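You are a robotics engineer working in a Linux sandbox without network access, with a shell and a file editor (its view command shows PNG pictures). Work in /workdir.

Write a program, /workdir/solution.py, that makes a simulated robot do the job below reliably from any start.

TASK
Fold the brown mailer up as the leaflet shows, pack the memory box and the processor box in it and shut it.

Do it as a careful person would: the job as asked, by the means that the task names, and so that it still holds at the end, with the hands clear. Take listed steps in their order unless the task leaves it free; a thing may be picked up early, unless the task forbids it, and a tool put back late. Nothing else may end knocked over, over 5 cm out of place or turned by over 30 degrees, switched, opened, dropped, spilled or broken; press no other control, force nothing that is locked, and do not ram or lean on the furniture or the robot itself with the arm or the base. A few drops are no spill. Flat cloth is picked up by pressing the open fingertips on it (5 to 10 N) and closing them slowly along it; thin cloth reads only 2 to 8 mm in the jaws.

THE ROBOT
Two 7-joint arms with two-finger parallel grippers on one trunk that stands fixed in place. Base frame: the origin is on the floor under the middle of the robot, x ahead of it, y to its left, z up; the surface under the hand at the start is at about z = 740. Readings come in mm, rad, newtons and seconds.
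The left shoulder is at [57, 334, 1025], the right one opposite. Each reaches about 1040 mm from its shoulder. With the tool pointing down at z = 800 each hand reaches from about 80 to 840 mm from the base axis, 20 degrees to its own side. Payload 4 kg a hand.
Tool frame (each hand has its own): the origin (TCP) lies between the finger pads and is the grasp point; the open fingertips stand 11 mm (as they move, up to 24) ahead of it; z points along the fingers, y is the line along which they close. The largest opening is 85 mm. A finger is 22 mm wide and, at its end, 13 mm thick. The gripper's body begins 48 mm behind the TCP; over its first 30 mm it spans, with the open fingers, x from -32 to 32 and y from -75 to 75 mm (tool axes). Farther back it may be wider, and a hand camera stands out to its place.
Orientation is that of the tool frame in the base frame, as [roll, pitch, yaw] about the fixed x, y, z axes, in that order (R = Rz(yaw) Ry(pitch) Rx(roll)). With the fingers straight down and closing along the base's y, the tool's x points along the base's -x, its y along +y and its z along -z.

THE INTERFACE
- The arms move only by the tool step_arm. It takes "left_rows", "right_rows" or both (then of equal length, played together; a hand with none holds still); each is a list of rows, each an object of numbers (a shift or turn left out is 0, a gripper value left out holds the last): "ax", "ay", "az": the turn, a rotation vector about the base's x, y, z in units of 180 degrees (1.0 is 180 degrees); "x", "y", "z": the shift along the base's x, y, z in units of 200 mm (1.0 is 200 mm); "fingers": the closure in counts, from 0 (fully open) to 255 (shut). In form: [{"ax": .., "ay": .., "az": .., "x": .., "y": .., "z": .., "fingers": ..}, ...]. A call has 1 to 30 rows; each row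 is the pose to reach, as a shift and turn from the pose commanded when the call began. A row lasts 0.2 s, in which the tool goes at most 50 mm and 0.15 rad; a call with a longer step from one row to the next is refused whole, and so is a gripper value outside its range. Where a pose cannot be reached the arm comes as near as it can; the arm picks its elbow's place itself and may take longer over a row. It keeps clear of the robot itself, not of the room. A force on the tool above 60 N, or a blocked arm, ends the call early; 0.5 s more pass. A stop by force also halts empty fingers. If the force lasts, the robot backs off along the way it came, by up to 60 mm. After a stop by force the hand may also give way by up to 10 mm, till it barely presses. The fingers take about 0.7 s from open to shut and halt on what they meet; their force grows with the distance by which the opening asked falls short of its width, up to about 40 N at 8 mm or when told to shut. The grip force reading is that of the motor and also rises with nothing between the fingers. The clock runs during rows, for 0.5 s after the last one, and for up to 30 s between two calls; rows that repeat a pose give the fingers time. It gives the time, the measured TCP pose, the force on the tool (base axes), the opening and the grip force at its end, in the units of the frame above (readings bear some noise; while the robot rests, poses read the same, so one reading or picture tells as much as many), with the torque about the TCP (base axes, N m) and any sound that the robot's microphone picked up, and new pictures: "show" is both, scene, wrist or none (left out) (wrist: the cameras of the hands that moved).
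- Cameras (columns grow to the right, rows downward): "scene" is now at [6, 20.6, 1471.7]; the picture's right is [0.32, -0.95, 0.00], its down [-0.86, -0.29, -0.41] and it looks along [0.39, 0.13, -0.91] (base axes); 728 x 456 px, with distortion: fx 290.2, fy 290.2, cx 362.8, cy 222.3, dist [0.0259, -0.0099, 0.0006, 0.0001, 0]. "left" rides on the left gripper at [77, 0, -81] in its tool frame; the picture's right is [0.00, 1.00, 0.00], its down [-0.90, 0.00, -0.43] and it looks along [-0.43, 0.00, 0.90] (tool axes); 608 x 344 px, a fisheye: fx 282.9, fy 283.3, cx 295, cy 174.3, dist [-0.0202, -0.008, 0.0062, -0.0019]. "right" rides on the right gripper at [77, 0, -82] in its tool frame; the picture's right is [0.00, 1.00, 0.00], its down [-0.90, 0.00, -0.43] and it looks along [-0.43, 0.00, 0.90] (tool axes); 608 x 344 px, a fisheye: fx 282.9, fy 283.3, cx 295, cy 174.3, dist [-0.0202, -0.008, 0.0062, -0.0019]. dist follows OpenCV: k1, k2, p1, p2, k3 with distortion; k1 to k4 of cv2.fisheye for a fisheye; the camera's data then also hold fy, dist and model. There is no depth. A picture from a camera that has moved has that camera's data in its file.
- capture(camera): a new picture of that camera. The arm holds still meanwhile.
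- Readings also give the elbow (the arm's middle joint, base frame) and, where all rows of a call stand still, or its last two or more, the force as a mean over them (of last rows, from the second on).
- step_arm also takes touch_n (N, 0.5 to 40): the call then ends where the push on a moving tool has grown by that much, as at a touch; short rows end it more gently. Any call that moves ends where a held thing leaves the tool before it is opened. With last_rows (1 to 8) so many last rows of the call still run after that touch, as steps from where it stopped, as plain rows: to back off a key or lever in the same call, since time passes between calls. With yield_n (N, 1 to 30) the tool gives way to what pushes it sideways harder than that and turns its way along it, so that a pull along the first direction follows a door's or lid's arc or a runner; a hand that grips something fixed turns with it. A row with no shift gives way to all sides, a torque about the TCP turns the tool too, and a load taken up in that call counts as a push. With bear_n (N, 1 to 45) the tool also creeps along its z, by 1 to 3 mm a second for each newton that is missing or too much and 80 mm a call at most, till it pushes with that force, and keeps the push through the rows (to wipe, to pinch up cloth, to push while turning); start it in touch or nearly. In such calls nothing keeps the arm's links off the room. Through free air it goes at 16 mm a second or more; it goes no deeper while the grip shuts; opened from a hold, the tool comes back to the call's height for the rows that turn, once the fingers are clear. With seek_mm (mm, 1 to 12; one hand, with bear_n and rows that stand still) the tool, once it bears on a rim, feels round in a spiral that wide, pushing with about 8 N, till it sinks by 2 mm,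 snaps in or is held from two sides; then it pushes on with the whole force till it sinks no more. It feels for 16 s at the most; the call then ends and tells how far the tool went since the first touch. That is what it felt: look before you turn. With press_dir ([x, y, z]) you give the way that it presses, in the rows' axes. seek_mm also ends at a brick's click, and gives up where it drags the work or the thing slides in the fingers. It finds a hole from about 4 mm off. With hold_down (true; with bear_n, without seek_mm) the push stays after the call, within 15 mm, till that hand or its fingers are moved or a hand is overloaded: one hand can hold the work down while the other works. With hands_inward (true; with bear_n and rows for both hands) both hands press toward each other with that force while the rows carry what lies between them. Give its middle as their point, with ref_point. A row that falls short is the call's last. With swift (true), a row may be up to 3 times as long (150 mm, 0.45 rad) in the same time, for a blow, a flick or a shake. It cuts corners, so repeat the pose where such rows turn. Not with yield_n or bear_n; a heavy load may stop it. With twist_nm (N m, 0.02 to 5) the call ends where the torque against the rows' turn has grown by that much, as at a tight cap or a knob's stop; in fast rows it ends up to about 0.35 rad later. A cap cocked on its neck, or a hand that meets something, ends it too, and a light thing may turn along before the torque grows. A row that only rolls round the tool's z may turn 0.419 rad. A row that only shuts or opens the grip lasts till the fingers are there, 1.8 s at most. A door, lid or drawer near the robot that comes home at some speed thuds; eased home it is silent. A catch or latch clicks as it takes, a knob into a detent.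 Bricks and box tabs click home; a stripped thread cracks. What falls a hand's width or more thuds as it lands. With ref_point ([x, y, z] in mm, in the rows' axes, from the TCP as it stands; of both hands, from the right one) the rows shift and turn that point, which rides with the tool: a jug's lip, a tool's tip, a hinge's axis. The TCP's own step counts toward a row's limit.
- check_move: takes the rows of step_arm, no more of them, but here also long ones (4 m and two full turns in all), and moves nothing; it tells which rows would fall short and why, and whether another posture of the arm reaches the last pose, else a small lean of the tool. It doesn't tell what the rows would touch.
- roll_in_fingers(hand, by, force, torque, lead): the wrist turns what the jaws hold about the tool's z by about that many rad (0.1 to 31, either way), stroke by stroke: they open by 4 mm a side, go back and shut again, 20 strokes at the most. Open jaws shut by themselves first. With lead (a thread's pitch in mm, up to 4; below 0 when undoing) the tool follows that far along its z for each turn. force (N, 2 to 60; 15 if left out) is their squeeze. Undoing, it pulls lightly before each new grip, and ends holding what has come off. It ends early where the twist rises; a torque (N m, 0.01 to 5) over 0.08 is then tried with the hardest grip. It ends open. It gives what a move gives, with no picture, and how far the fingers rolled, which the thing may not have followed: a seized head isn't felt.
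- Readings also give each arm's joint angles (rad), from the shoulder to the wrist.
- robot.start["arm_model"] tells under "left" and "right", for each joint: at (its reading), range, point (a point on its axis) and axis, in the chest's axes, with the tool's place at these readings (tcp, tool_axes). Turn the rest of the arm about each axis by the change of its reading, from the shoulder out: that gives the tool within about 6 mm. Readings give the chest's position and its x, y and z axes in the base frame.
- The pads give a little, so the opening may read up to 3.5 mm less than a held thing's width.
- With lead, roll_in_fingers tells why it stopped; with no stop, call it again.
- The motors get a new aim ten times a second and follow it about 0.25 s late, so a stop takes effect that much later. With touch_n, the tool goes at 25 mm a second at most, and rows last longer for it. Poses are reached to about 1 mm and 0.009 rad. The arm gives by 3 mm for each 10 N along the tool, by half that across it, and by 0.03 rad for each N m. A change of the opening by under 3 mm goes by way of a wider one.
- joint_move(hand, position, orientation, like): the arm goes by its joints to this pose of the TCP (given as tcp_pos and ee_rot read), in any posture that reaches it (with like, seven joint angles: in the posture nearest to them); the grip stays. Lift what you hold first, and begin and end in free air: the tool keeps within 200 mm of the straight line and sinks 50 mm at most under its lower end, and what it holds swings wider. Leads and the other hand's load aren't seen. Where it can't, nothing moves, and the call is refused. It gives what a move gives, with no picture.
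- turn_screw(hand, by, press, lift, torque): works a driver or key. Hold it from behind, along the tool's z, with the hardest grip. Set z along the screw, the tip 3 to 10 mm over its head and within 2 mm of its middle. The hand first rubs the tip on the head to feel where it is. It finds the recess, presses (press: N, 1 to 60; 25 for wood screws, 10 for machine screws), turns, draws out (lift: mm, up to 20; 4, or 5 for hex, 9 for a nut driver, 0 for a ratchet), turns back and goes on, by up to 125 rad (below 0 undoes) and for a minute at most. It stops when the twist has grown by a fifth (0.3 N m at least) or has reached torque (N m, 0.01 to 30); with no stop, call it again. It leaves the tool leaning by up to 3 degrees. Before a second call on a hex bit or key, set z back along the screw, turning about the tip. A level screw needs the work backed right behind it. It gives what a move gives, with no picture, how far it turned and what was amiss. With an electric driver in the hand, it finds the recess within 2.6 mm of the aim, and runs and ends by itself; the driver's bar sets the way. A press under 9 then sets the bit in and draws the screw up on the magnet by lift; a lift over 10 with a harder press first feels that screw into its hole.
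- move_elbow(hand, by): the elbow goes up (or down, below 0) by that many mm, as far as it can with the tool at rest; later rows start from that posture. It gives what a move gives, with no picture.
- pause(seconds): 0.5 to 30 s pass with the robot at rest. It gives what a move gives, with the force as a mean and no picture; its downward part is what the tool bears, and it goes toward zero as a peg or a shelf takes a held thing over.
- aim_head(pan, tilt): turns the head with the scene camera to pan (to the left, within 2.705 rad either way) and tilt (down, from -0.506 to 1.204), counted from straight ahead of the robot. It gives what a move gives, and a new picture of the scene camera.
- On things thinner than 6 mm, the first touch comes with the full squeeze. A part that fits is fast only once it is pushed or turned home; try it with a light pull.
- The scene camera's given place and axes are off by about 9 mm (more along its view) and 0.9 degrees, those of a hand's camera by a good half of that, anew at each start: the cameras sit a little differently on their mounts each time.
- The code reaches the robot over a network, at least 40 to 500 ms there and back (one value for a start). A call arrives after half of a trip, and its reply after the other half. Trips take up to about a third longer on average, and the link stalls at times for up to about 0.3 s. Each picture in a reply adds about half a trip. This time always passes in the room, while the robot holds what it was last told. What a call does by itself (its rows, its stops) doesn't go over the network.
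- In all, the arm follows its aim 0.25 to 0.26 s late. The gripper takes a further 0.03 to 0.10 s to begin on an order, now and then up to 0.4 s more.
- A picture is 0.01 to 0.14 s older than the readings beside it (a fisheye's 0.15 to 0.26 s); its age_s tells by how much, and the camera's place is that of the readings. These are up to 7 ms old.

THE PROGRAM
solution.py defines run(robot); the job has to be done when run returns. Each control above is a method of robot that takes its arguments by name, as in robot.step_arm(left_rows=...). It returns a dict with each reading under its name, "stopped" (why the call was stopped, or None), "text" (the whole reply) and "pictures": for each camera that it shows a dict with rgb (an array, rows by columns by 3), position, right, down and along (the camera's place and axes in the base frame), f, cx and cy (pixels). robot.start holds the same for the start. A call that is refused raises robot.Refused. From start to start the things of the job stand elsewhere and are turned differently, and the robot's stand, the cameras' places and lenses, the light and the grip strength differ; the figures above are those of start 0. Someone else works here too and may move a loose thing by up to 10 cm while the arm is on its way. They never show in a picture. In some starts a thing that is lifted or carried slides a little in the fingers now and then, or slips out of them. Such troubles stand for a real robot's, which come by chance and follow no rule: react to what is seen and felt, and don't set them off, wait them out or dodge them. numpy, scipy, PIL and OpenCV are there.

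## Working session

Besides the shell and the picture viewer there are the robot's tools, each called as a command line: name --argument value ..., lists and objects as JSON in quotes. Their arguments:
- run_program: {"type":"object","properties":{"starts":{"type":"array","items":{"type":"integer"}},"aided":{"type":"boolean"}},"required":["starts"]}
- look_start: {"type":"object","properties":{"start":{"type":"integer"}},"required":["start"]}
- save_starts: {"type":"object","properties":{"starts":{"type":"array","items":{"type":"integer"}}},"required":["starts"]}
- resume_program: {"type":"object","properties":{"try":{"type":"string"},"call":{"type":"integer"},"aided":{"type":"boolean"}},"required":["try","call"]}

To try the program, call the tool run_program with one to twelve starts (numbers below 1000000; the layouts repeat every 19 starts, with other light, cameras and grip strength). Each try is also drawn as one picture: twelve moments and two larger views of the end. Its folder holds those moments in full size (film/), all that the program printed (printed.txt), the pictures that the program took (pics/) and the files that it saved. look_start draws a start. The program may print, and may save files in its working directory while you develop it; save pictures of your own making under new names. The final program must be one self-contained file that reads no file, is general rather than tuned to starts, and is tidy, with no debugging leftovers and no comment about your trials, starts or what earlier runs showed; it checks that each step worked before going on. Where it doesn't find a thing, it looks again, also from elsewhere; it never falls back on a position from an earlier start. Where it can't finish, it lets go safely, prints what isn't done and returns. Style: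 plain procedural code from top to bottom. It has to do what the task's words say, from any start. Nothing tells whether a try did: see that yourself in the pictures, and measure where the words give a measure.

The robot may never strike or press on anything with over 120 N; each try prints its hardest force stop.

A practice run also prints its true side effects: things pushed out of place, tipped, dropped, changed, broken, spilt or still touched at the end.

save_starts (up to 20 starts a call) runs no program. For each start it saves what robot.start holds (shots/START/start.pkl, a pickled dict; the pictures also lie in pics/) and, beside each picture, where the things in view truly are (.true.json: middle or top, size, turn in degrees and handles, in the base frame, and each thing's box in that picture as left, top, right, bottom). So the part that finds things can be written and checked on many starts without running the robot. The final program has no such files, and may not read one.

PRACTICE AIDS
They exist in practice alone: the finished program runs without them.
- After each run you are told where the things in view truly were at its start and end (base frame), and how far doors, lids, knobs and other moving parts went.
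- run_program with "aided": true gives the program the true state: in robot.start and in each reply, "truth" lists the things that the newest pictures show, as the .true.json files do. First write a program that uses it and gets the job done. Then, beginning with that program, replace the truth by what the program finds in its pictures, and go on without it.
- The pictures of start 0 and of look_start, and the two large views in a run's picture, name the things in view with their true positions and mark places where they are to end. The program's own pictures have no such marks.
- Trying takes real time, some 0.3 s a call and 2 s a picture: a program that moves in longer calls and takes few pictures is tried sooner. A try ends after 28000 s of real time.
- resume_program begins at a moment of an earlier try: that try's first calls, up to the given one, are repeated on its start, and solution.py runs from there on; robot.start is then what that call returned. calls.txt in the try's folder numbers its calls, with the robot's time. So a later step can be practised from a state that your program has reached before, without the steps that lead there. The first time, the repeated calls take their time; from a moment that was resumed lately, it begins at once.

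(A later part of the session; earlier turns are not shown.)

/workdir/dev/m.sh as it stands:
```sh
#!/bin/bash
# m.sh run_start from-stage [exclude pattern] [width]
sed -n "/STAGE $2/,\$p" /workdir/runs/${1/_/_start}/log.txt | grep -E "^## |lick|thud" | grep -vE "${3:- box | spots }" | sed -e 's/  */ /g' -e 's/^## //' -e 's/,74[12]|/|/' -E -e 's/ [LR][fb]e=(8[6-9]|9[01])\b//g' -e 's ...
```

run_program --starts '[10,12,2,18,11,14,1,9,13,15]' --aided true

```text
start 10: the program ran to its end; ended at 795 s after 432 calls; force stops 0; side effects: none; picture: runs/075_start10/film.png
truly, at the start (base frame, mm): brown mailer middle [455.0, -89.0, 741.0], turned 176.0 degrees; memory box middle [321.0, 141.0, 748.0], turned -135.0 degrees; brown mailer inside top [454.0, -93.0, 742.0], turned 176.0 degrees; processor box middle [457.0, 129.0, 748.0], turned -18.0 degrees; key switch middle [439.0, 274.0, 756.0], turned -90.0 degrees; key switch middle [439.0, 316.0, 756.0], turned -90.0 degrees; small knob middle [483.0, 402.0, 748.0], turned -90.0 degrees; key switch middle [395.0, 274.0, 756.0], turned -90.0 degrees; key switch middle [395.0, 316.0, 756.0], turned -90.0 degrees; rubber stamp middle [635.0, 115.0, 779.0], turned -100.0 degrees; leaflet middle [737.0, 460.0, 873.0], turned -90.0 degrees; switch holder middle [373.0, 295.0, 747.0], turned -90.0 degrees; small knob middle [483.0, 460.0, 748.0], turned -90.0 degrees; brown mailer lid middle [444.0, -245.0, 741.0], turned to -0.0 degrees (shut 90.0, open 0.0); key switch middle [351.0, 274.0, 756.0], turned -90.0 degrees; key switch middle [351.0, 316.0, 756.0], turned -90.0 degrees
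truly, at the end (base frame, mm): brown mailer left wall top middle [412.0, -50.0, 797.0], turned to 95.0 degrees (shut 90.0, open 0.0); brown mailer left outer wall middle [412.0, -48.0, 769.0], turned to 89.5 degrees (shut 90.0, open 0.0); brown mailer left lid wing middle [411.0, -57.0, 774.0], turned to 91.3 degrees (shut 90.0, open 0.0); brown mailer left inner wall middle [412.0, -53.0, 769.0], turned to 84.2 degrees (shut 90.0, open 0.0); brown mailer lid middle [406.0, -134.0, 795.0], turned to 91.0 degrees (shut 90.0, open 0.0); brown mailer tuck flap middle [356.0, -130.0, 768.0], turned to 88.5 degrees (shut 90.0, open 0.0); brown mailer back wall middle [456.0, -137.0, 769.0], turned to 91.4 degrees (shut 90.0, open 0.0); brown mailer front wall middle [353.0, -130.0, 769.0], turned to 85.8 degrees (shut 90.0, open 0.0); rubber stamp middle [635.0, 115.0, 779.0], turned -100.0 degrees; key switch middle [439.0, 274.0, 756.0], turned -90.0 degrees; key switch middle [395.0, 274.0, 756.0], turned -90.0 degrees; key switch middle [351.0, 274.0, 756.0], turned -90.0 degrees; key switch middle [307.0, 274.0, 756.0], turned -90.0 degrees; switch holder middle [373.0, 295.0, 747.0], turned -90.0 degrees; brown mailer right wall top middle [399.0, -217.0, 797.0], turned to 95.9 degrees (shut 90.0, open 0.0); brown mailer right inner wall middle [400.0, -214.0, 769.0], turned to 83.3 degrees (shut 90.0, open 0.0)
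truly, parts that move: brown mailer lid turns from 90 (shut) to 0 (open) degrees: -0 at the start, -4.4 to 91 on the way, 91 at the end; brown mailer tuck flap turns from 90 (shut) to 0 (open) degrees: -0 at the start, -77 to 107.8 on the way, 88.5 at the end; brown mailer front wall turns from 90 (shut) to 0 (open) degrees: 0 at the start, 0 to 151.5 on the way, 85.8 at the end; brown mailer back wall turns from 90 (shut) to 0 (open) degrees: -0 at the start, -0.1 to 146.6 on the way, 91.4 at the end; brown mailer left outer wall turns from 90 (shut) to 0 (open) degrees: -0 at the start, -1.6 to 90.6 on the way, 89.5 at the end; brown mailer left front ear turns from 90 (shut) to 0 (open) degrees: -0 at the start, -25.1 to 151.4 on the way, 89.4 at the end; brown mailer left back ear turns from 90 (shut) to 0 (open) degrees: 0 at the start, -12.3 to 142.5 on the way, 89.5 at the end; brown mailer left wall top turns from 90 (shut) to 0 (open) degrees: -0 at the start, -0.2 to 97.2 on the way, 95 at the end
The mailer is folded, packed and shut.

start 12: the program ran to its end; ended at 835 s after 359 calls; force stops 0; side effects: none; picture: runs/075_start12/film.png
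truly, at the start (base frame, mm): brown mailer middle [556.0, 42.0, 741.0], turned 146.0 degrees; memory box middle [464.0, 270.0, 748.0], turned -144.0 degrees; brown mailer inside top [554.0, 39.0, 742.0], turned 146.0 degrees; processor box middle [616.0, 245.0, 748.0], turned 124.0 degrees; brown mailer right lid wing middle [386.0, -35.0, 741.0], turned to 0.0 degrees (shut 90.0, open 0.0); key switch middle [495.0, 424.0, 756.0], turned -90.0 degrees; brown mailer right back ear middle [425.0, 37.0, 741.0], turned to 0.0 degrees (shut 90.0, open 0.0); key switch middle [451.0, 424.0, 756.0], turned -90.0 degrees; key switch middle [539.0, 424.0, 756.0], turned -90.0 degrees; brown mailer lid middle [469.0, -88.0, 741.0], turned to -0.0 degrees (shut 90.0, open 0.0); key switch middle [495.0, 466.0, 756.0], turned -90.0 degrees; key switch middle [451.0, 466.0, 756.0], turned -90.0 degrees; key switch middle [407.0, 424.0, 756.0], turned -90.0 degrees; key switch middle [539.0, 466.0, 756.0], turned -90.0 degrees; switch holder middle [473.0, 445.0, 747.0], turned -90.0 degrees; brown mailer tuck flap middle [427.0, -150.0, 741.0], turned to -0.0 degrees (shut 90.0, open 0.0)
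truly, at the end (base frame, mm): brown mailer left wall top middle [471.0, -53.0, 797.0], turned to 94.9 degrees (shut 90.0, open 0.0); brown mailer left outer wall middle [471.0, -51.0, 769.0], turned to 89.5 degrees (shut 90.0, open 0.0); brown mailer left inner wall middle [471.0, -56.0, 769.0], turned to 84.3 degrees (shut 90.0, open 0.0); brown mailer left lid wing middle [470.0, -62.0, 774.0], turned to 96.7 degrees (shut 90.0, open 0.0); brown mailer lid middle [466.0, -137.0, 795.0], turned to 91.0 degrees (shut 90.0, open 0.0); brown mailer back wall middle [517.0, -140.0, 769.0], turned to 91.4 degrees (shut 90.0, open 0.0); brown mailer tuck flap middle [417.0, -135.0, 768.0], turned to 88.5 degrees (shut 90.0, open 0.0); brown mailer front wall middle [414.0, -134.0, 769.0], turned to 86.5 degrees (shut 90.0, open 0.0); brown mailer right wall top middle [462.0, -221.0, 797.0], turned to 96.0 degrees (shut 90.0, open 0.0); brown mailer right outer wall middle [462.0, -223.0, 769.0], turned to 89.6 degrees (shut 90.0, open 0.0); brown mailer right inner wall middle [462.0, -218.0, 769.0], turned to 83.2 degrees (shut 90.0, open 0.0); rubber stamp middle [735.0, 265.0, 779.0], turned -100.0 degrees; key switch middle [495.0, 424.0, 756.0], turned -90.0 degrees; key switch middle [451.0, 424.0, 756.0], turned -90.0 degrees; key switch middle [539.0, 424.0, 756.0], turned -90.0 degrees; leaflet middle [871.0, 2.0, 873.0], turned -88.0 degrees
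truly, parts that move: brown mailer right lid wing turns from 90 (shut) to 0 (open) degrees: 0 at the start, 0 to 166.1 on the way, 93 at the end; brown mailer right back ear turns from 90 (shut) to 0 (open) degrees: 0 at the start, -7.6 to 147.5 on the way, 90.6 at the end; brown mailer lid turns from 90 (shut) to 0 (open) degrees: -0 at the start, -13 to 91 on the way, 91 at the end; brown mailer tuck flap turns from 90 (shut) to 0 (open) degrees: -0 at the start, -76.9 to 108.4 on the way, 88.5 at the end; brown mailer back wall turns from 90 (shut) to 0 (open) degrees: -0 at the start, -0.1 to 149 on the way, 91.4 at the end; brown mailer front wall turns from 90 (shut) to 0 (open) degrees: 0 at the start, -0.3 to 152.3 on the way, 86.5 at the end; brown mailer right outer wall turns from 90 (shut) to 0 (open) degrees: -0 at the start, -0.2 to 90.5 on the way, 89.6 at the end; brown mailer right front ear turns from 90 (shut) to 0 (open) degrees: -0 at the start, -27.6 to 147.8 on the way, 89.4 at the end
The mailer is folded, packed and shut.

start 2: the program ran to its end; ended at 753 s after 405 calls; force stops 0; side effects: none; picture: runs/075_start2/film.png
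truly, at the start (base frame, mm): brown mailer middle [535.0, -241.0, 741.0], turned -107.0 degrees; memory box middle [461.0, 62.0, 748.0], turned -97.0 degrees; brown mailer inside top [538.0, -243.0, 742.0], turned -107.0 degrees; processor box middle [625.0, -34.0, 750.0], turned -143.0 degrees; key switch middle [545.0, 224.0, 756.0], turned -90.0 degrees; key switch middle [501.0, 224.0, 756.0], turned -90.0 degrees; key switch middle [589.0, 224.0, 756.0], turned -90.0 degrees; key switch middle [457.0, 224.0, 756.0], turned -90.0 degrees; switch holder middle [523.0, 245.0, 747.0], turned -90.0 degrees; key switch middle [545.0, 266.0, 756.0], turned -90.0 degrees; key switch middle [501.0, 266.0, 756.0], turned -90.0 degrees; key switch middle [589.0, 266.0, 756.0], turned -90.0 degrees; key switch middle [457.0, 266.0, 756.0], turned -90.0 degrees; brown mailer left inner wall middle [586.0, -75.0, 741.0], turned to -0.0 degrees (shut 90.0, open 0.0); brown mailer right inner wall middle [483.0, -408.0, 741.0], turned to -0.0 degrees (shut 90.0, open 0.0); brown mailer right wall top middle [492.0, -379.0, 741.0], turned to -0.0 degrees (shut 90.0, open 0.0)
truly, at the end (base frame, mm): brown mailer middle [465.0, -138.0, 741.0], turned -93.0 degrees; brown mailer left wall top middle [469.0, -55.0, 797.0], turned to 95.0 degrees (shut 90.0, open 0.0); brown mailer left outer wall middle [470.0, -52.0, 769.0], turned to 89.5 degrees (shut 90.0, open 0.0); brown mailer left lid wing middle [469.0, -62.0, 774.0], turned to 92.1 degrees (shut 90.0, open 0.0); brown mailer lid middle [465.0, -138.0, 795.0], turned to 91.0 degrees (shut 90.0, open 0.0); key switch middle [457.0, 224.0, 756.0], turned -90.0 degrees; key switch middle [501.0, 224.0, 756.0],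 turned -90.0 degrees; key switch middle [545.0, 224.0, 756.0], turned -90.0 degrees; brown mailer front wall middle [414.0, -136.0, 769.0], turned to 88.6 degrees (shut 90.0, open 0.0); brown mailer back wall middle [516.0, -141.0, 769.0], turned to 91.4 degrees (shut 90.0, open 0.0); switch holder middle [523.0, 245.0, 747.0], turned -90.0 degrees; key switch middle [457.0, 266.0, 756.0], turned -90.0 degrees; key switch middle [501.0, 266.0, 756.0], turned -90.0 degrees; key switch middle [545.0, 266.0, 756.0], turned -90.0 degrees; brown mailer right wall top middle [461.0, -222.0, 797.0], turned to 95.6 degrees (shut 90.0, open 0.0); brown mailer right outer wall middle [461.0, -224.0, 769.0], turned to 89.5 degrees (shut 90.0, open 0.0)
truly, parts that move: brown mailer left inner wall turns from 90 (shut) to 0 (open) degrees: -0 at the start, -0 to 131.2 on the way, 84.2 at the end; brown mailer right inner wall turns from 90 (shut) to 0 (open) degrees: -0 at the start, -0 to 128.2 on the way, 83.6 at the end; brown mailer right wall top turns from 90 (shut) to 0 (open) degrees: -0 at the start, -0.3 to 97.2 on the way, 95.6 at the end; brown mailer right outer wall turns from 90 (shut) to 0 (open) degrees: -0 at the start, -0.2 to 90.9 on the way, 89.5 at the end; brown mailer right front ear turns from 90 (shut) to 0 (open) degrees: -0 at the start, -25.3 to 148.7 on the way, 89.4 at the end; brown mailer right back ear turns from 90 (shut) to 0 (open) degrees: 0 at the start, -1.2 to 146.7 on the way, 90.4 at the end; brown mailer front wall turns from 90 (shut) to 0 (open) degrees: -0 at the start, -0 to 151.5 on the way, 88.6 at the end; brown mailer back wall turns from 90 (shut) to 0 (open) degrees: 0 at the start, 0 to 147.8 on the way, 91.4 at the end
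The mailer is folded, packed and shut.

start 18: the program ran to its end; ended at 730 s after 356 calls; force stops 0; side effects: none; picture: runs/075_start18/film.png
truly, at the start (base frame, mm): brown mailer middle [567.0, -51.0, 741.0], turned -25.0 degrees; memory box middle [432.0, 186.0, 748.0], turned 150.0 degrees; brown mailer inside top [569.0, -48.0, 742.0], turned -25.0 degrees; processor box middle [430.0, 279.0, 748.0], turned -81.0 degrees; brown mailer front wall middle [534.0, -123.0, 741.0], turned to 0.0 degrees (shut 90.0, open 0.0); brown mailer left front ear middle [439.0, -78.0, 741.0], turned to -0.0 degrees (shut 90.0, open 0.0); brown mailer left outer wall middle [463.0, -4.0, 741.0], turned to -0.0 degrees (shut 90.0, open 0.0); brown mailer right front ear middle [631.0, -165.0, 741.0], turned to -0.0 degrees (shut 90.0, open 0.0); brown mailer left lid wing middle [543.0, 133.0, 741.0], turned to 0.0 degrees (shut 90.0, open 0.0); brown mailer back wall middle [600.0, 21.0, 741.0], turned to -0.0 degrees (shut 90.0, open 0.0); brown mailer right outer wall middle [671.0, -98.0, 741.0], turned to -0.0 degrees (shut 90.0, open 0.0); key switch middle [539.0, 424.0, 756.0], turned -90.0 degrees; brown mailer left wall top middle [436.0, 9.0, 741.0], turned to -0.0 degrees (shut 90.0, open 0.0); key switch middle [495.0, 424.0, 756.0], turned -90.0 degrees; key switch middle [451.0, 424.0, 756.0], turned -90.0 degrees; brown mailer left back ear middle [503.0, 63.0, 741.0], turned to 0.0 degrees (shut 90.0, open 0.0)
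truly, at the end (base frame, mm): brown mailer left wall top middle [468.0, -56.0, 797.0], turned to 95.0 degrees (shut 90.0, open 0.0); brown mailer left outer wall middle [468.0, -54.0, 769.0], turned to 89.5 degrees (shut 90.0, open 0.0); brown mailer left inner wall middle [468.0, -59.0, 769.0], turned to 84.3 degrees (shut 90.0, open 0.0); brown mailer left lid wing middle [467.0, -63.0, 774.0], turned to 92.3 degrees (shut 90.0, open 0.0); brown mailer lid middle [467.0, -140.0, 795.0], turned to 91.0 degrees (shut 90.0, open 0.0); brown mailer front wall middle [415.0, -140.0, 769.0], turned to 88.6 degrees (shut 90.0, open 0.0); brown mailer back wall middle [517.0, -140.0, 769.0], turned to 91.4 degrees (shut 90.0, open 0.0); brown mailer right wall top middle [466.0, -224.0, 797.0], turned to 95.8 degrees (shut 90.0, open 0.0); brown mailer right outer wall middle [466.0, -226.0, 769.0], turned to 89.6 degrees (shut 90.0, open 0.0); brown mailer right inner wall middle [466.0, -221.0, 769.0], turned to 83.4 degrees (shut 90.0, open 0.0); rubber stamp middle [735.0, 265.0, 779.0], turned -100.0 degrees; key switch middle [451.0, 424.0, 756.0], turned -90.0 degrees; key switch middle [495.0, 424.0, 756.0], turned -90.0 degrees; key switch middle [407.0, 424.0, 756.0], turned -90.0 degrees; key switch middle [539.0, 424.0, 756.0], turned -90.0 degrees; leaflet middle [865.0, -29.0, 873.0], turned -85.0 degrees
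truly, parts that move: brown mailer front wall turns from 90 (shut) to 0 (open) degrees: 0 at the start, -0.4 to 152.4 on the way, 88.6 at the end; brown mailer left front ear turns from 90 (shut) to 0 (open) degrees: -0 at the start, -27.6 to 149.4 on the way, 89.4 at the end; brown mailer left outer wall turns from 90 (shut) to 0 (open) degrees: -0 at the start, -0.5 to 90.6 on the way, 89.5 at the end; brown mailer right front ear turns from 90 (shut) to 0 (open) degrees: -0 at the start, -27.6 to 148.1 on the way, 89.4 at the end; brown mailer left lid wing turns from 90 (shut) to 0 (open) degrees: 0 at the start, -1.3 to 166.8 on the way, 92.3 at the end; brown mailer back wall turns from 90 (shut) to 0 (open) degrees: -0 at the start, -0.2 to 148 on the way, 91.4 at the end; brown mailer right outer wall turns from 90 (shut) to 0 (open) degrees: -0 at the start, -0.2 to 90.8 on the way, 89.6 at the end; brown mailer left wall top turns from 90 (shut) to 0 (open) degrees: -0 at the start, -0.1 to 97 on the way, 95 at the end
The mailer is folded, packed and shut.

start 11: the program ran to its end; ended at 781 s after 405 calls; force stops 0; side effects: none; picture: runs/075_start11/film.png
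truly, at the start (base frame, mm): brown mailer middle [285.0, -116.0, 741.0], turned -95.0 degrees; memory box middle [345.0, 102.0, 750.0], turned -9.0 degrees; brown mailer inside top [289.0, -116.0, 742.0], turned -95.0 degrees; processor box middle [459.0, 1.0, 750.0], turned -113.0 degrees; rubber stamp middle [635.0, 115.0, 779.0], turned -100.0 degrees; key switch middle [439.0, 274.0, 756.0], turned -90.0 degrees; key switch middle [395.0, 274.0, 756.0], turned -90.0 degrees; key switch middle [439.0, 316.0, 756.0], turned -90.0 degrees; brown mailer right lid wing middle [433.0, -229.0, 741.0], turned to 0.0 degrees (shut 90.0, open 0.0); key switch middle [395.0, 316.0, 756.0], turned -90.0 degrees; key switch middle [351.0, 274.0, 756.0], turned -90.0 degrees; brown mailer left lid wing middle [451.0, -33.0, 741.0], turned to -0.0 degrees (shut 90.0, open 0.0); switch holder middle [373.0, 295.0, 747.0], turned -90.0 degrees; brown mailer right back ear middle [351.0, -228.0, 741.0], turned to 0.0 degrees (shut 90.0, open 0.0); brown mailer tuck flap middle [515.0, -138.0, 741.0], turned to -0.0 degrees (shut 90.0, open 0.0); brown mailer lid middle [441.0, -131.0, 741.0], turned to -0.0 degrees (shut 90.0, open 0.0)
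truly, at the end (base frame, mm): brown mailer left wall top middle [402.0, -50.0, 797.0], turned to 94.9 degrees (shut 90.0, open 0.0); brown mailer left outer wall middle [402.0, -47.0, 769.0], turned to 89.5 degrees (shut 90.0, open 0.0); brown mailer left inner wall middle [402.0, -53.0, 769.0], turned to 84.3 degrees (shut 90.0, open 0.0); brown mailer left lid wing middle [401.0, -57.0, 774.0], turned to 92.0 degrees (shut 90.0, open 0.0); brown mailer lid middle [400.0, -134.0, 795.0], turned to 91.0 degrees (shut 90.0, open 0.0); brown mailer tuck flap middle [351.0, -133.0, 768.0], turned to 88.5 degrees (shut 90.0, open 0.0); brown mailer front wall middle [347.0, -133.0, 769.0], turned to 85.2 degrees (shut 90.0, open 0.0); brown mailer back wall middle [451.0, -134.0, 769.0], turned to 91.4 degrees (shut 90.0, open 0.0); key switch middle [395.0, 274.0, 756.0], turned -90.0 degrees; key switch middle [439.0, 274.0, 756.0], turned -90.0 degrees; key switch middle [351.0, 274.0, 756.0], turned -90.0 degrees; rubber stamp middle [635.0, 115.0, 779.0], turned -100.0 degrees; key switch middle [307.0, 274.0, 756.0], turned -90.0 degrees; switch holder middle [373.0, 295.0, 747.0], turned -90.0 degrees; brown mailer right wall top middle [400.0, -217.0, 797.0], turned to 95.5 degrees (shut 90.0, open 0.0); key switch middle [395.0, 316.0, 756.0], turned -90.0 degrees
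truly, parts that move: brown mailer right lid wing turns from 90 (shut) to 0 (open) degrees: 0 at the start, 0 to 166.3 on the way, 92 at the end; brown mailer left lid wing turns from 90 (shut) to 0 (open) degrees: -0 at the start, -1.3 to 167.5 on the way, 92 at the end; brown mailer right back ear turns from 90 (shut) to 0 (open) degrees: 0 at the start, -1.2 to 147.8 on the way, 90 at the end; brown mailer tuck flap turns from 90 (shut) to 0 (open) degrees: -0 at the start, -78.3 to 114.4 on the way, 88.5 at the end; brown mailer lid turns from 90 (shut) to 0 (open) degrees: -0 at the start, -15 to 91 on the way, 91 at the end; brown mailer back wall turns from 90 (shut) to 0 (open) degrees: 0 at the start, 0 to 146.7 on the way, 91.4 at the end; brown mailer front wall turns from 90 (shut) to 0 (open) degrees: -0 at the start, -0 to 151 on the way, 85.2 at the end; brown mailer right outer wall turns from 90 (shut) to 0 (open) degrees: -0 at the start, -0.2 to 91.6 on the way, 89.5 at the end
The mailer is folded, packed and shut.

start 14: the program ran to its end; ended at 740 s after 400 calls; force stops 0; side effects: none; picture: runs/075_start14/film.png
truly, at the start (base frame, mm): brown mailer middle [419.0, -226.0, 741.0], turned 167.0 degrees; memory box middle [270.0, -8.0, 748.0], turned -85.0 degrees; brown mailer inside top [418.0, -230.0, 742.0], turned 167.0 degrees; processor box middle [511.0, -61.0, 748.0], turned 59.0 degrees; large knob middle [483.0, 468.0, 748.0], turned -90.0 degrees; brown mailer left lid wing middle [481.0, -402.0, 741.0], turned to 0.0 degrees (shut 90.0, open 0.0); small knob middle [483.0, 410.0, 748.0], turned -90.0 degrees; brown mailer left back ear middle [505.0, -325.0, 741.0], turned to 0.0 degrees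 (shut 90.0, open 0.0); brown mailer lid middle [385.0, -380.0, 741.0], turned to -0.0 degrees (shut 90.0, open 0.0); brown mailer back wall middle [402.0, -304.0, 741.0], turned to -0.0 degrees (shut 90.0, open 0.0); small knob middle [483.0, 352.0, 748.0], turned -90.0 degrees; brown mailer tuck flap middle [369.0, -453.0, 741.0], turned to -0.0 degrees (shut 90.0, open 0.0); brown mailer left outer wall middle [530.0, -251.0, 741.0], turned to -0.0 degrees (shut 90.0, open 0.0); brown mailer left wall top middle [560.0, -258.0, 741.0], turned to -0.0 degrees (shut 90.0, open 0.0); keypad case middle [348.0, 410.0, 757.0], turned -90.0 degrees; leaflet middle [737.0, 410.0, 873.0], turned -90.0 degrees
truly, at the end (base frame, mm): brown mailer middle [363.0, -117.0, 741.0], turned -118.0 degrees; memory box middle [365.0, -97.0, 750.0], turned -118.0 degrees; brown mailer inside top [367.0, -119.0, 742.0], turned -118.0 degrees; processor box middle [365.0, -93.0, 767.0], turned 62.0 degrees; brown mailer left lid wing middle [452.0, -53.0, 848.0], turned to 8.6 degrees (shut 90.0, open 0.0); brown mailer left wall top middle [402.0, -42.0, 797.0], turned to 95.1 degrees (shut 90.0, open 0.0); brown mailer tuck flap middle [392.0, -132.0, 913.0], turned to 46.4 degrees (shut 90.0, open 0.0); brown mailer lid middle [410.0, -141.0, 847.0], turned to 4.2 degrees (shut 90.0, open 0.0); brown mailer left outer wall middle [403.0, -40.0, 769.0], turned to 89.5 degrees (shut 90.0, open 0.0); brown mailer left inner wall middle [401.0, -45.0, 769.0], turned to 84.2 degrees (shut 90.0, open 0.0); brown mailer left front ear middle [375.0, -28.0, 769.0], turned to 89.4 degrees (shut 90.0, open 0.0); brown mailer back wall middle [410.0, -141.0, 769.0], turned to 87.4 degrees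 (shut 90.0, open 0.0); brown mailer right lid wing middle [380.0, -229.0, 848.0], turned to -44.6 degrees (shut 90.0, open 0.0); brown mailer front wall middle [316.0, -92.0, 769.0], turned to 86.3 degrees (shut 90.0, open 0.0); brown mailer right wall top middle [325.0, -191.0, 797.0], turned to 95.4 degrees (shut 90.0, open 0.0); rubber stamp middle [635.0, 65.0, 779.0], turned -100.0 degrees
truly, parts that move: brown mailer left lid wing turns from 90 (shut) to 0 (open) degrees: 0 at the start, -1.4 to 34.4 on the way, 8.6 at the end; brown mailer left back ear turns from 90 (shut) to 0 (open) degrees: 0 at the start, -13.7 to 146.2 on the way, 89.4 at the end; brown mailer lid turns from 90 (shut) to 0 (open) degrees: -0 at the start, -11 to 36.3 on the way, 4.2 at the end; brown mailer back wall turns from 90 (shut) to 0 (open) degrees: -0 at the start, -0.1 to 147.3 on the way, 87.4 at the end; brown mailer tuck flap turns from 90 (shut) to 0 (open) degrees: -0 at the start, -76.9 to 104.7 on the way, 46.4 at the end; brown mailer left outer wall turns from 90 (shut) to 0 (open) degrees: -0 at the start, -0.3 to 90.6 on the way, 89.5 at the end; brown mailer left wall top turns from 90 (shut) to 0 (open) degrees: -0 at the start, -0.3 to 97 on the way, 95.1 at the end; brown mailer right lid wing turns from 90 (shut) to 0 (open) degrees: 0 at the start, -91.3 to 1.3 on the way, -44.6 at the end
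Stopped: an arm could not reach its place. Not done: the wings and the flap, shutting the lid.

start 1: the program ran to its end; ended at 739 s after 388 calls; force stops 0; side effects: none; picture: runs/075_start1/film.png
truly, at the start (base frame, mm): brown mailer middle [359.0, -205.0, 741.0], turned -64.0 degrees; memory box middle [288.0, 150.0, 748.0], turned -11.0 degrees; brown mailer inside top [363.0, -203.0, 742.0], turned -64.0 degrees; processor box middle [358.0, 28.0, 748.0], turned -179.0 degrees; rubber stamp middle [635.0, 115.0, 779.0], turned -100.0 degrees; key switch middle [439.0, 274.0, 756.0], turned -90.0 degrees; key switch middle [395.0, 274.0, 756.0], turned -90.0 degrees; brown mailer left lid wing middle [458.0, -47.0, 741.0], turned to 0.0 degrees (shut 90.0, open 0.0); brown mailer right wall top middle [423.0, -335.0, 741.0], turned to -0.0 degrees (shut 90.0, open 0.0); key switch middle [439.0, 316.0, 756.0], turned -90.0 degrees; brown mailer right outer wall middle [409.0, -308.0, 741.0], turned to -0.0 degrees (shut 90.0, open 0.0); brown mailer right inner wall middle [436.0, -361.0, 741.0], turned to -0.0 degrees (shut 90.0, open 0.0); brown mailer right back ear middle [475.0, -266.0, 741.0], turned to 0.0 degrees (shut 90.0, open 0.0); key switch middle [351.0, 274.0, 756.0], turned -90.0 degrees; key switch middle [395.0, 316.0, 756.0], turned -90.0 degrees; brown mailer right front ear middle [336.0, -334.0, 741.0], turned to -0.0 degrees (shut 90.0, open 0.0)
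truly, at the end (base frame, mm): brown mailer middle [405.0, -136.0, 741.0], turned -94.0 degrees; brown mailer left wall top middle [411.0, -52.0, 797.0], turned to 95.0 degrees (shut 90.0, open 0.0); brown mailer left outer wall middle [411.0, -50.0, 769.0], turned to 89.5 degrees (shut 90.0, open 0.0); brown mailer left inner wall middle [411.0, -55.0, 769.0], turned to 84.2 degrees (shut 90.0, open 0.0); brown mailer left lid wing middle [410.0, -60.0, 774.0], turned to 92.7 degrees (shut 90.0, open 0.0); brown mailer lid middle [405.0, -136.0, 795.0], turned to 91.0 degrees (shut 90.0, open 0.0); brown mailer tuck flap middle [356.0, -133.0, 768.0], turned to 88.5 degrees (shut 90.0, open 0.0); brown mailer front wall middle [353.0, -133.0, 769.0], turned to 86.2 degrees (shut 90.0, open 0.0); brown mailer back wall middle [456.0, -139.0, 769.0], turned to 91.4 degrees (shut 90.0, open 0.0); key switch middle [395.0, 274.0, 756.0], turned -90.0 degrees; key switch middle [439.0, 274.0, 756.0], turned -90.0 degrees; rubber stamp middle [635.0, 115.0, 779.0], turned -100.0 degrees; key switch middle [351.0, 274.0, 756.0], turned -90.0 degrees; key switch middle [307.0, 274.0, 756.0], turned -90.0 degrees; brown mailer right wall top middle [400.0, -220.0, 797.0], turned to 95.5 degrees (shut 90.0, open 0.0); switch holder middle [373.0, 295.0, 747.0], turned -90.0 degrees
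truly, parts that move: brown mailer left lid wing turns from 90 (shut) to 0 (open) degrees: 0 at the start, -1.5 to 168.9 on the way, 92.7 at the end; brown mailer right wall top turns from 90 (shut) to 0 (open) degrees: -0 at the start, -0.4 to 97.3 on the way, 95.5 at the end; brown mailer right outer wall turns from 90 (shut) to 0 (open) degrees: -0 at the start, -0.2 to 90.6 on the way, 89.6 at the end; brown mailer right inner wall turns from 90 (shut) to 0 (open) degrees: -0 at the start, -0 to 127.5 on the way, 83.7 at the end; brown mailer right back ear turns from 90 (shut) to 0 (open) degrees: 0 at the start, -1.2 to 146.4 on the way, 90 at the end; brown mailer right front ear turns from 90 (shut) to 0 (open) degrees: -0 at the start, -25 to 145.2 on the way, 89.4 at the end; brown mailer back wall turns from 90 (shut) to 0 (open) degrees: -0 at the start, -0 to 147.6 on the way, 91.4 at the end; brown mailer front wall turns from 90 (shut) to 0 (open) degrees: 0 at the start, 0 to 151.4 on the way, 86.2 at the end
The mailer is folded, packed and shut.

start 9: the program ran to its end; ended at 869 s after 407 calls; force stops 0; side effects: none; picture: runs/075_start9/film.png
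truly, at the start (base frame, mm): brown mailer middle [337.0, -268.0, 741.0], turned -103.0 degrees; memory box middle [503.0, 16.0, 748.0], turned 3.0 degrees; brown mailer inside top [341.0, -269.0, 742.0], turned -103.0 degrees; processor box middle [515.0, -78.0, 748.0], turned -76.0 degrees; large knob middle [483.0, 468.0, 748.0], turned -90.0 degrees; small knob middle [483.0, 410.0, 748.0], turned -90.0 degrees; small knob middle [483.0, 352.0, 748.0], turned -90.0 degrees; leaflet middle [737.0, 410.0, 873.0], turned -90.0 degrees; keypad case middle [348.0, 410.0, 757.0], turned -90.0 degrees; brown mailer right lid wing middle [468.0, -400.0, 741.0], turned to 0.0 degrees (shut 90.0, open 0.0); brown mailer right back ear middle [388.0, -388.0, 741.0], turned to 0.0 degrees (shut 90.0, open 0.0); key switch middle [439.0, 266.0, 756.0], turned -90.0 degrees; stapler arm middle [759.0, -495.0, 781.0], turned to -0.0 degrees (shut 0.0, open 9.0); brown mailer right inner wall middle [297.0, -437.0, 741.0], turned to -0.0 degrees (shut 90.0, open 0.0); key switch middle [395.0, 266.0, 756.0], turned -90.0 degrees; stapler middle [760.0, -495.0, 756.0], turned 175.0 degrees
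truly, at the end (base frame, mm): brown mailer left wall top middle [408.0, -47.0, 797.0], turned to 94.9 degrees (shut 90.0, open 0.0); brown mailer left outer wall middle [409.0, -44.0, 769.0], turned to 89.5 degrees (shut 90.0, open 0.0); brown mailer left inner wall middle [408.0, -49.0, 769.0], turned to 84.3 degrees (shut 90.0, open 0.0); brown mailer left lid wing middle [408.0, -53.0, 774.0], turned to 92.1 degrees (shut 90.0, open 0.0); key switch middle [395.0, 224.0, 756.0], turned -90.0 degrees; key switch middle [439.0, 224.0, 756.0], turned -90.0 degrees; brown mailer lid middle [403.0, -130.0, 795.0], turned to 91.0 degrees (shut 90.0, open 0.0); key switch middle [351.0, 224.0, 756.0], turned -90.0 degrees; brown mailer front wall middle [352.0, -127.0, 769.0], turned to 88.0 degrees (shut 90.0, open 0.0); brown mailer back wall middle [454.0, -133.0, 769.0], turned to 91.4 degrees (shut 90.0, open 0.0); switch holder middle [373.0, 245.0, 747.0], turned -90.0 degrees; key switch middle [307.0, 224.0, 756.0], turned -90.0 degrees; key switch middle [395.0, 266.0, 756.0], turned -90.0 degrees; key switch middle [439.0, 266.0, 756.0], turned -90.0 degrees; key switch middle [351.0, 266.0, 756.0], turned -90.0 degrees; rubber stamp middle [635.0, 65.0, 779.0], turned -100.0 degrees
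truly, parts that move: brown mailer right lid wing turns from 90 (shut) to 0 (open) degrees: 0 at the start, 0 to 168.4 on the way, 93.9 at the end; brown mailer right back ear turns from 90 (shut) to 0 (open) degrees: 0 at the start, -1.2 to 143.1 on the way, 90 at the end; stapler arm turns from 0 (shut) to 9 (open) degrees: -0 at the start, -0 to -0 on the way, -0 at the end; brown mailer right inner wall turns from 90 (shut) to 0 (open) degrees: -0 at the start, -0 to 127.4 on the way, 83.2 at the end; brown mailer right wall top turns from 90 (shut) to 0 (open) degrees: -0 at the start, -0.2 to 97.3 on the way, 96 at the end; brown mailer right outer wall turns from 90 (shut) to 0 (open) degrees: -0 at the start, -0.2 to 91 on the way, 89.6 at the end; brown mailer right front ear turns from 90 (shut) to 0 (open) degrees: -0 at the start, -25.4 to 148.3 on the way, 89.4 at the end; brown mailer back wall turns from 90 (shut) to 0 (open) degrees: -0 at the start, -0 to 147.7 on the way, 91.4 at the end
The mailer is folded, packed and shut.

start 13: the program ran to its end; ended at 722 s after 393 calls; force stops 0; side effects: none; picture: runs/075_start13/film.png
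truly, at the start (base frame, mm): brown mailer middle [407.0, -89.0, 741.0], turned -58.0 degrees; memory box middle [374.0, 217.0, 748.0], turned -75.0 degrees; brown mailer inside top [410.0, -87.0, 742.0], turned -58.0 degrees; processor box middle [492.0, 137.0, 750.0], turned 166.0 degrees; brown mailer right wall top middle [484.0, -211.0, 741.0], turned to -0.0 degrees (shut 90.0, open 0.0); brown mailer right inner wall middle [499.0, -236.0, 741.0], turned to -0.0 degrees (shut 90.0, open 0.0); brown mailer right outer wall middle [467.0, -185.0, 741.0], turned to -0.0 degrees (shut 90.0, open 0.0); brown mailer right back ear middle [528.0, -137.0, 741.0], turned to 0.0 degrees (shut 90.0, open 0.0); brown mailer right front ear middle [398.0, -220.0, 741.0], turned to -0.0 degrees (shut 90.0, open 0.0); brown mailer right lid wing middle [593.0, -88.0, 741.0], turned to 0.0 degrees (shut 90.0, open 0.0); brown mailer back wall middle [473.0, -47.0, 741.0], turned to -0.0 degrees (shut 90.0, open 0.0); rubber stamp middle [635.0, 265.0, 779.0], turned -100.0 degrees; brown mailer front wall middle [340.0, -131.0, 741.0], turned to -0.0 degrees (shut 90.0, open 0.0); key switch middle [439.0, 424.0, 756.0], turned -90.0 degrees; brown mailer lid middle [539.0, -5.0, 741.0], turned to -0.0 degrees (shut 90.0, open 0.0); key switch middle [395.0, 424.0, 756.0], turned -90.0 degrees
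truly, at the end (base frame, mm): brown mailer middle [399.0, -133.0, 741.0], turned -93.0 degrees; brown mailer left wall top middle [402.0, -49.0, 797.0], turned to 95.0 degrees (shut 90.0, open 0.0); brown mailer left outer wall middle [402.0, -47.0, 769.0], turned to 89.5 degrees (shut 90.0, open 0.0); brown mailer left inner wall middle [402.0, -52.0, 769.0], turned to 84.3 degrees (shut 90.0, open 0.0); brown mailer left lid wing middle [402.0, -56.0, 774.0], turned to 91.8 degrees (shut 90.0, open 0.0); brown mailer lid middle [399.0, -133.0, 795.0], turned to 91.2 degrees (shut 90.0, open 0.0); brown mailer tuck flap middle [349.0, -130.0, 768.0], turned to 88.3 degrees (shut 90.0, open 0.0); brown mailer front wall middle [345.0, -130.0, 769.0], turned to 85.1 degrees (shut 90.0, open 0.0); brown mailer back wall middle [449.0, -135.0, 769.0], turned to 91.2 degrees (shut 90.0, open 0.0); brown mailer right wall top middle [395.0, -216.0, 797.0], turned to 95.6 degrees (shut 90.0, open 0.0); brown mailer right outer wall middle [395.0, -219.0, 769.0], turned to 89.5 degrees (shut 90.0, open 0.0); brown mailer right inner wall middle [395.0, -213.0, 769.0], turned to 83.6 degrees (shut 90.0, open 0.0); rubber stamp middle [635.0, 265.0, 779.0], turned -100.0 degrees; leaflet middle [754.0, -5.0, 873.0], turned -94.0 degrees; key switch middle [395.0, 424.0, 756.0], turned -90.0 degrees; key switch middle [439.0, 424.0, 756.0], turned -90.0 degrees
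truly, parts that move: brown mailer right wall top turns from 90 (shut) to 0 (open) degrees: -0 at the start, -0.2 to 97.2 on the way, 95.6 at the end; brown mailer right inner wall turns from 90 (shut) to 0 (open) degrees: -0 at the start, -0 to 127.7 on the way, 83.6 at the end; brown mailer right outer wall turns from 90 (shut) to 0 (open) degrees: -0 at the start, -0.2 to 91.5 on the way, 89.5 at the end; brown mailer right back ear turns from 90 (shut) to 0 (open) degrees: 0 at the start, -1.2 to 147.5 on the way, 90.6 at the end; brown mailer right front ear turns from 90 (shut) to 0 (open) degrees: -0 at the start, -26.3 to 148.8 on the way, 89.4 at the end; brown mailer right lid wing turns from 90 (shut) to 0 (open) degrees: 0 at the start, 0 to 165.6 on the way, 90.9 at the end; brown mailer back wall turns from 90 (shut) to 0 (open) degrees: -0 at the start, -0 to 147.1 on the way, 91.2 at the end; brown mailer front wall turns from 90 (shut) to 0 (open) degrees: -0 at the start, -0 to 151.8 on the way, 85.1 at the end
The mailer is folded, packed and shut.

start 15: the program ran to its end; ended at 919 s after 522 calls; force stops 0; side effects: none; picture: runs/075_start15/film.png
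truly, at the start (base frame, mm): brown mailer middle [457.0, -1.0, 741.0], turned -124.0 degrees; memory box middle [620.0, 89.0, 750.0], turned -144.0 degrees; brown mailer inside top [461.0, -3.0, 742.0], turned -124.0 degrees; processor box middle [463.0, 165.0, 750.0], turned -8.0 degrees; key switch middle [539.0, 374.0, 756.0], turned -90.0 degrees; key switch middle [495.0, 374.0, 756.0], turned -90.0 degrees; key switch middle [539.0, 416.0, 756.0], turned -90.0 degrees; key switch middle [495.0, 416.0, 756.0], turned -90.0 degrees; key switch middle [451.0, 374.0, 756.0], turned -90.0 degrees; switch holder middle [473.0, 395.0, 747.0], turned -90.0 degrees; key switch middle [451.0, 416.0, 756.0], turned -90.0 degrees; key switch middle [407.0, 374.0, 756.0], turned -90.0 degrees; key switch middle [407.0, 416.0, 756.0], turned -90.0 degrees; small knob middle [583.0, 502.0, 748.0], turned -90.0 degrees; brown mailer right back ear middle [462.0, -131.0, 741.0], turned to 0.0 degrees (shut 90.0, open 0.0); brown mailer right outer wall middle [393.0, -95.0, 741.0], turned to -0.0 degrees (shut 90.0, open 0.0)
truly, at the end (base frame, mm): brown mailer middle [444.0, -121.0, 741.0], turned -94.0 degrees; memory box middle [646.0, 220.0, 748.0], turned -144.0 degrees; brown mailer inside top [448.0, -121.0, 742.0], turned -94.0 degrees; processor box middle [429.0, 233.0, 748.0], turned -8.0 degrees; brown mailer right lid wing middle [485.0, -222.0, 848.0], turned to 0.1 degrees (shut 90.0, open 0.0); brown mailer right wall top middle [439.0, -204.0, 797.0], turned to 96.9 degrees (shut 90.0, open 0.0); brown mailer right outer wall middle [439.0, -207.0, 769.0], turned to 89.6 degrees (shut 90.0, open 0.0); brown mailer left lid wing middle [499.0,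 -26.0, 848.0], turned to -0.8 degrees (shut 90.0, open 0.0); brown mailer right inner wall middle [439.0, -202.0, 769.0], turned to 83.5 degrees (shut 90.0, open 0.0); brown mailer right front ear middle [411.0, -202.0, 767.0], turned to 89.5 degrees (shut 90.0, open 0.0); brown mailer right back ear middle [468.0, -206.0, 768.0], turned to 89.4 degrees (shut 90.0, open 0.0); brown mailer tuck flap middle [495.0, -124.0, 920.0], turned to -20.1 degrees (shut 90.0, open 0.0); brown mailer lid middle [492.0, -124.0, 847.0], turned to 5.7 degrees (shut 90.0, open 0.0); brown mailer left inner wall middle [455.0, 47.0, 762.0], turned to 35.9 degrees (shut 90.0, open 0.0); brown mailer left wall top middle [454.0, 23.0, 744.0], turned to 0.2 degrees (shut 90.0, open 0.0); brown mailer left front ear middle [421.0, -29.0, 767.0], turned to 72.5 degrees (shut 90.0, open 0.0)
truly, parts that move: brown mailer right back ear turns from 90 (shut) to 0 (open) degrees: 0 at the start, -3.4 to 147.2 on the way, 89.4 at the end; brown mailer right outer wall turns from 90 (shut) to 0 (open) degrees: -0 at the start, -0.2 to 90.9 on the way, 89.6 at the end; brown mailer back wall turns from 90 (shut) to 0 (open) degrees: -0 at the start, -0.1 to 148 on the way, 89 at the end; brown mailer front wall turns from 90 (shut) to 0 (open) degrees: -0 at the start, -0 to 152.7 on the way, 91.3 at the end; brown mailer left outer wall turns from 90 (shut) to 0 (open) degrees: 0 at the start, -2 to 6.9 on the way, 3.1 at the end; brown mailer left back ear turns from 90 (shut) to 0 (open) degrees: -0 at the start, -15.5 to 145.5 on the way, 68.7 at the end; brown mailer right front ear turns from 90 (shut) to 0 (open) degrees: -0 at the start, -27.5 to 146.8 on the way, 89.5 at the end; brown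 mailer left front ear turns from 90 (shut) to 0 (open) degrees: -0 at the start, -27.5 to 148.4 on the way, 72.5 at the end
Stopped: the left side wall did not lock. Not done: the side walls, packing the memory box, packing the processor box, the wings and the flap, shutting the lid.
```

```bash
cd /workdir; cp -r src src_075; grep -H "TROUBLE" runs/075_*/log.txt | cut -c1-200; echo; dev/m.sh 075_14 5 | head -70
```

```text
runs/075_start1/log.txt:## [101] TROUBLE the flap could not be raised L[-6.3 -4.9 37.4]  (350,-126,741|-90,0) F=50
runs/075_start10/log.txt:## [133] TROUBLE the flap could not be raised L[-4.9 -3.2 35.1]  (357,-127,741|-91,0) F=46
runs/075_start11/log.txt:## [104] TROUBLE the flap could not be raised L[-5.6 -3.9 36.3]  (336,-128,741|-90,0) F=51
runs/075_start13/log.txt:## [104] TROUBLE the flap could not be raised L[-6.3 -3.5 35.1]  (344,-127,741|-90,0) F=50
runs/075_start14/log.txt:## [342] TROUBLE the right wing and the flap did not stay folded   (415,-126,741|-94,0) B=85 Tk=47 Lfe=89 Lbe=89 Low=90 Lwt=95 Liw=84 Row=90 Rwt=96
runs/075_start14/log.txt:## [372] TROUBLE the right wing and the flap did not stay folded   (363,-109,742|-115,1) B=88 Tk=47 Lfe=89 Lbe=89 Low=90 Lwt=95 Liw=84 Lwg=18 Rbe=89 Rwt=95 Rwg=-45
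runs/075_start14/log.txt:## [385] TROUBLE an arm could not reach its place   (361,-114,741|-116,0) F=86 B=87 Tk=47 Lfe=89 Lbe=89 Low=90 Lwt=95 Liw=84 Rwt=95 Rwg=-45
runs/075_start15/log.txt:## [105] TROUBLE the flap could not be raised L[-7.6 -5.7 36.3]  (441,-116,741|-91,0) F=48
runs/075_start15/log.txt:## [316] TROUBLE the left side wall did not lock R[ 0.9 -0.1 34.1]  (445,-120,741|-93,0) F=91 B=89 Lid=5 Lfe=71 Liw=31 Rfe=90 Rbe=90 Row=90 Rwt=97 Riw=83
runs/075_start15/log.txt:## [384] TROUBLE the left side wall did not lock R[ 0.   1.  34.2]  (445,-120,741|-93,0) F=91 B=89 Lid=6 Lfe=71 Liw=33 Rfe=90 Rbe=90 Row=90 Rwt=97 Riw=84
runs/075_start15/log.txt:## [452] TROUBLE the left side wall did not lock R[ 3.2  0.9 34.6]  (444,-120,741|-93,0) F=91 B=89 Lid=6 Lfe=72 Liw=35 Rfe=90 Rbe=90 Row=90 Rwt=97 Riw=83
runs/075_start9/log.txt:## [118] TROUBLE the flap could not be raised L[-5.8 -4.5 35. ]  (343,-126,741|-93,0) F=51

STAGE 5 call 318 time 616.9
[321] SEEN left 0.92 (416,-126,-94) err(0,1,0)
[327] SEEN right 0.94 (416,-126,-93) err(0,1,-0)
[332] crimped L[-26.1 2.3 2.4] R[26.1 -3.6 4.8] (412,-100|-105,1) B=85 Tk=-20 Lwg=13
[337] flap over R[0. 1. 5.3] (414,-125|-95,0) F=86 B=85 Tk=99
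[341] SEEN right 0.98 (415,-125,-94) err(1,1,-0) Tk=51/47 Rwg=1/0
[342] TROUBLE the right wing and the flap did not stay folded (415,-126|-94,0) B=85 Tk=47
[348] SEEN left 0.37 (427,-101,-78) err(12,-3,-7) B=94/87 Lid=-1/36 Lfe=80/89 Lbe=81/89 Lwg=0/15
[350] SEEN left 0.61 (389,-93,-94) err(1,1,0) B=96/88 Lid=-1/23 Lwg=0/10
[354] SEEN left 0.95 (385,-93,-97) err(0,1,0) Lid=-1/15 Rbe=81/89
[359] SEEN right 0.31 (380,-110,-103) err(4,14,0) Rbe=81/89
[361] SEEN right 0.97 (376,-124,-103) err(0,1,0)
[366] crimped (355,-92,743|-127,2) B=88 Tk=47 Lwg=30 Rwg=-91
[371] SEEN right 0.81 (364,-109,-115) err(1,0,0) Tk=50/47 Lfe=81/89 Lbe=82/89 Lwg=0/18 Rwg=25/-45
[372] TROUBLE the right wing and the flap did not stay folded (363,-109|-115,1) B=88 Tk=47 Lwg=18 Rwg=-45
[378] SEEN left 0.87 (364,-109,-115) err(0,0,0) Lwg=0/14 Rwg=25/-45
[381] SEEN left 0.87 (365,-109,-115) err(1,0,0) Lwg=0/14 Rwg=25/-45
[385] TROUBLE an arm could not reach its place (361,-114|-116,0) F=86 B=87 Tk=47 Rwg=-45
[391] SEEN left 0.89 (362,-114,-116) err(1,1,-0) Lwg=0/9 Rwg=25/-45
[394] SEEN left 0.89 (362,-114,-116) err(1,1,-0) Lwg=0/9 Rwg=25/-45
```

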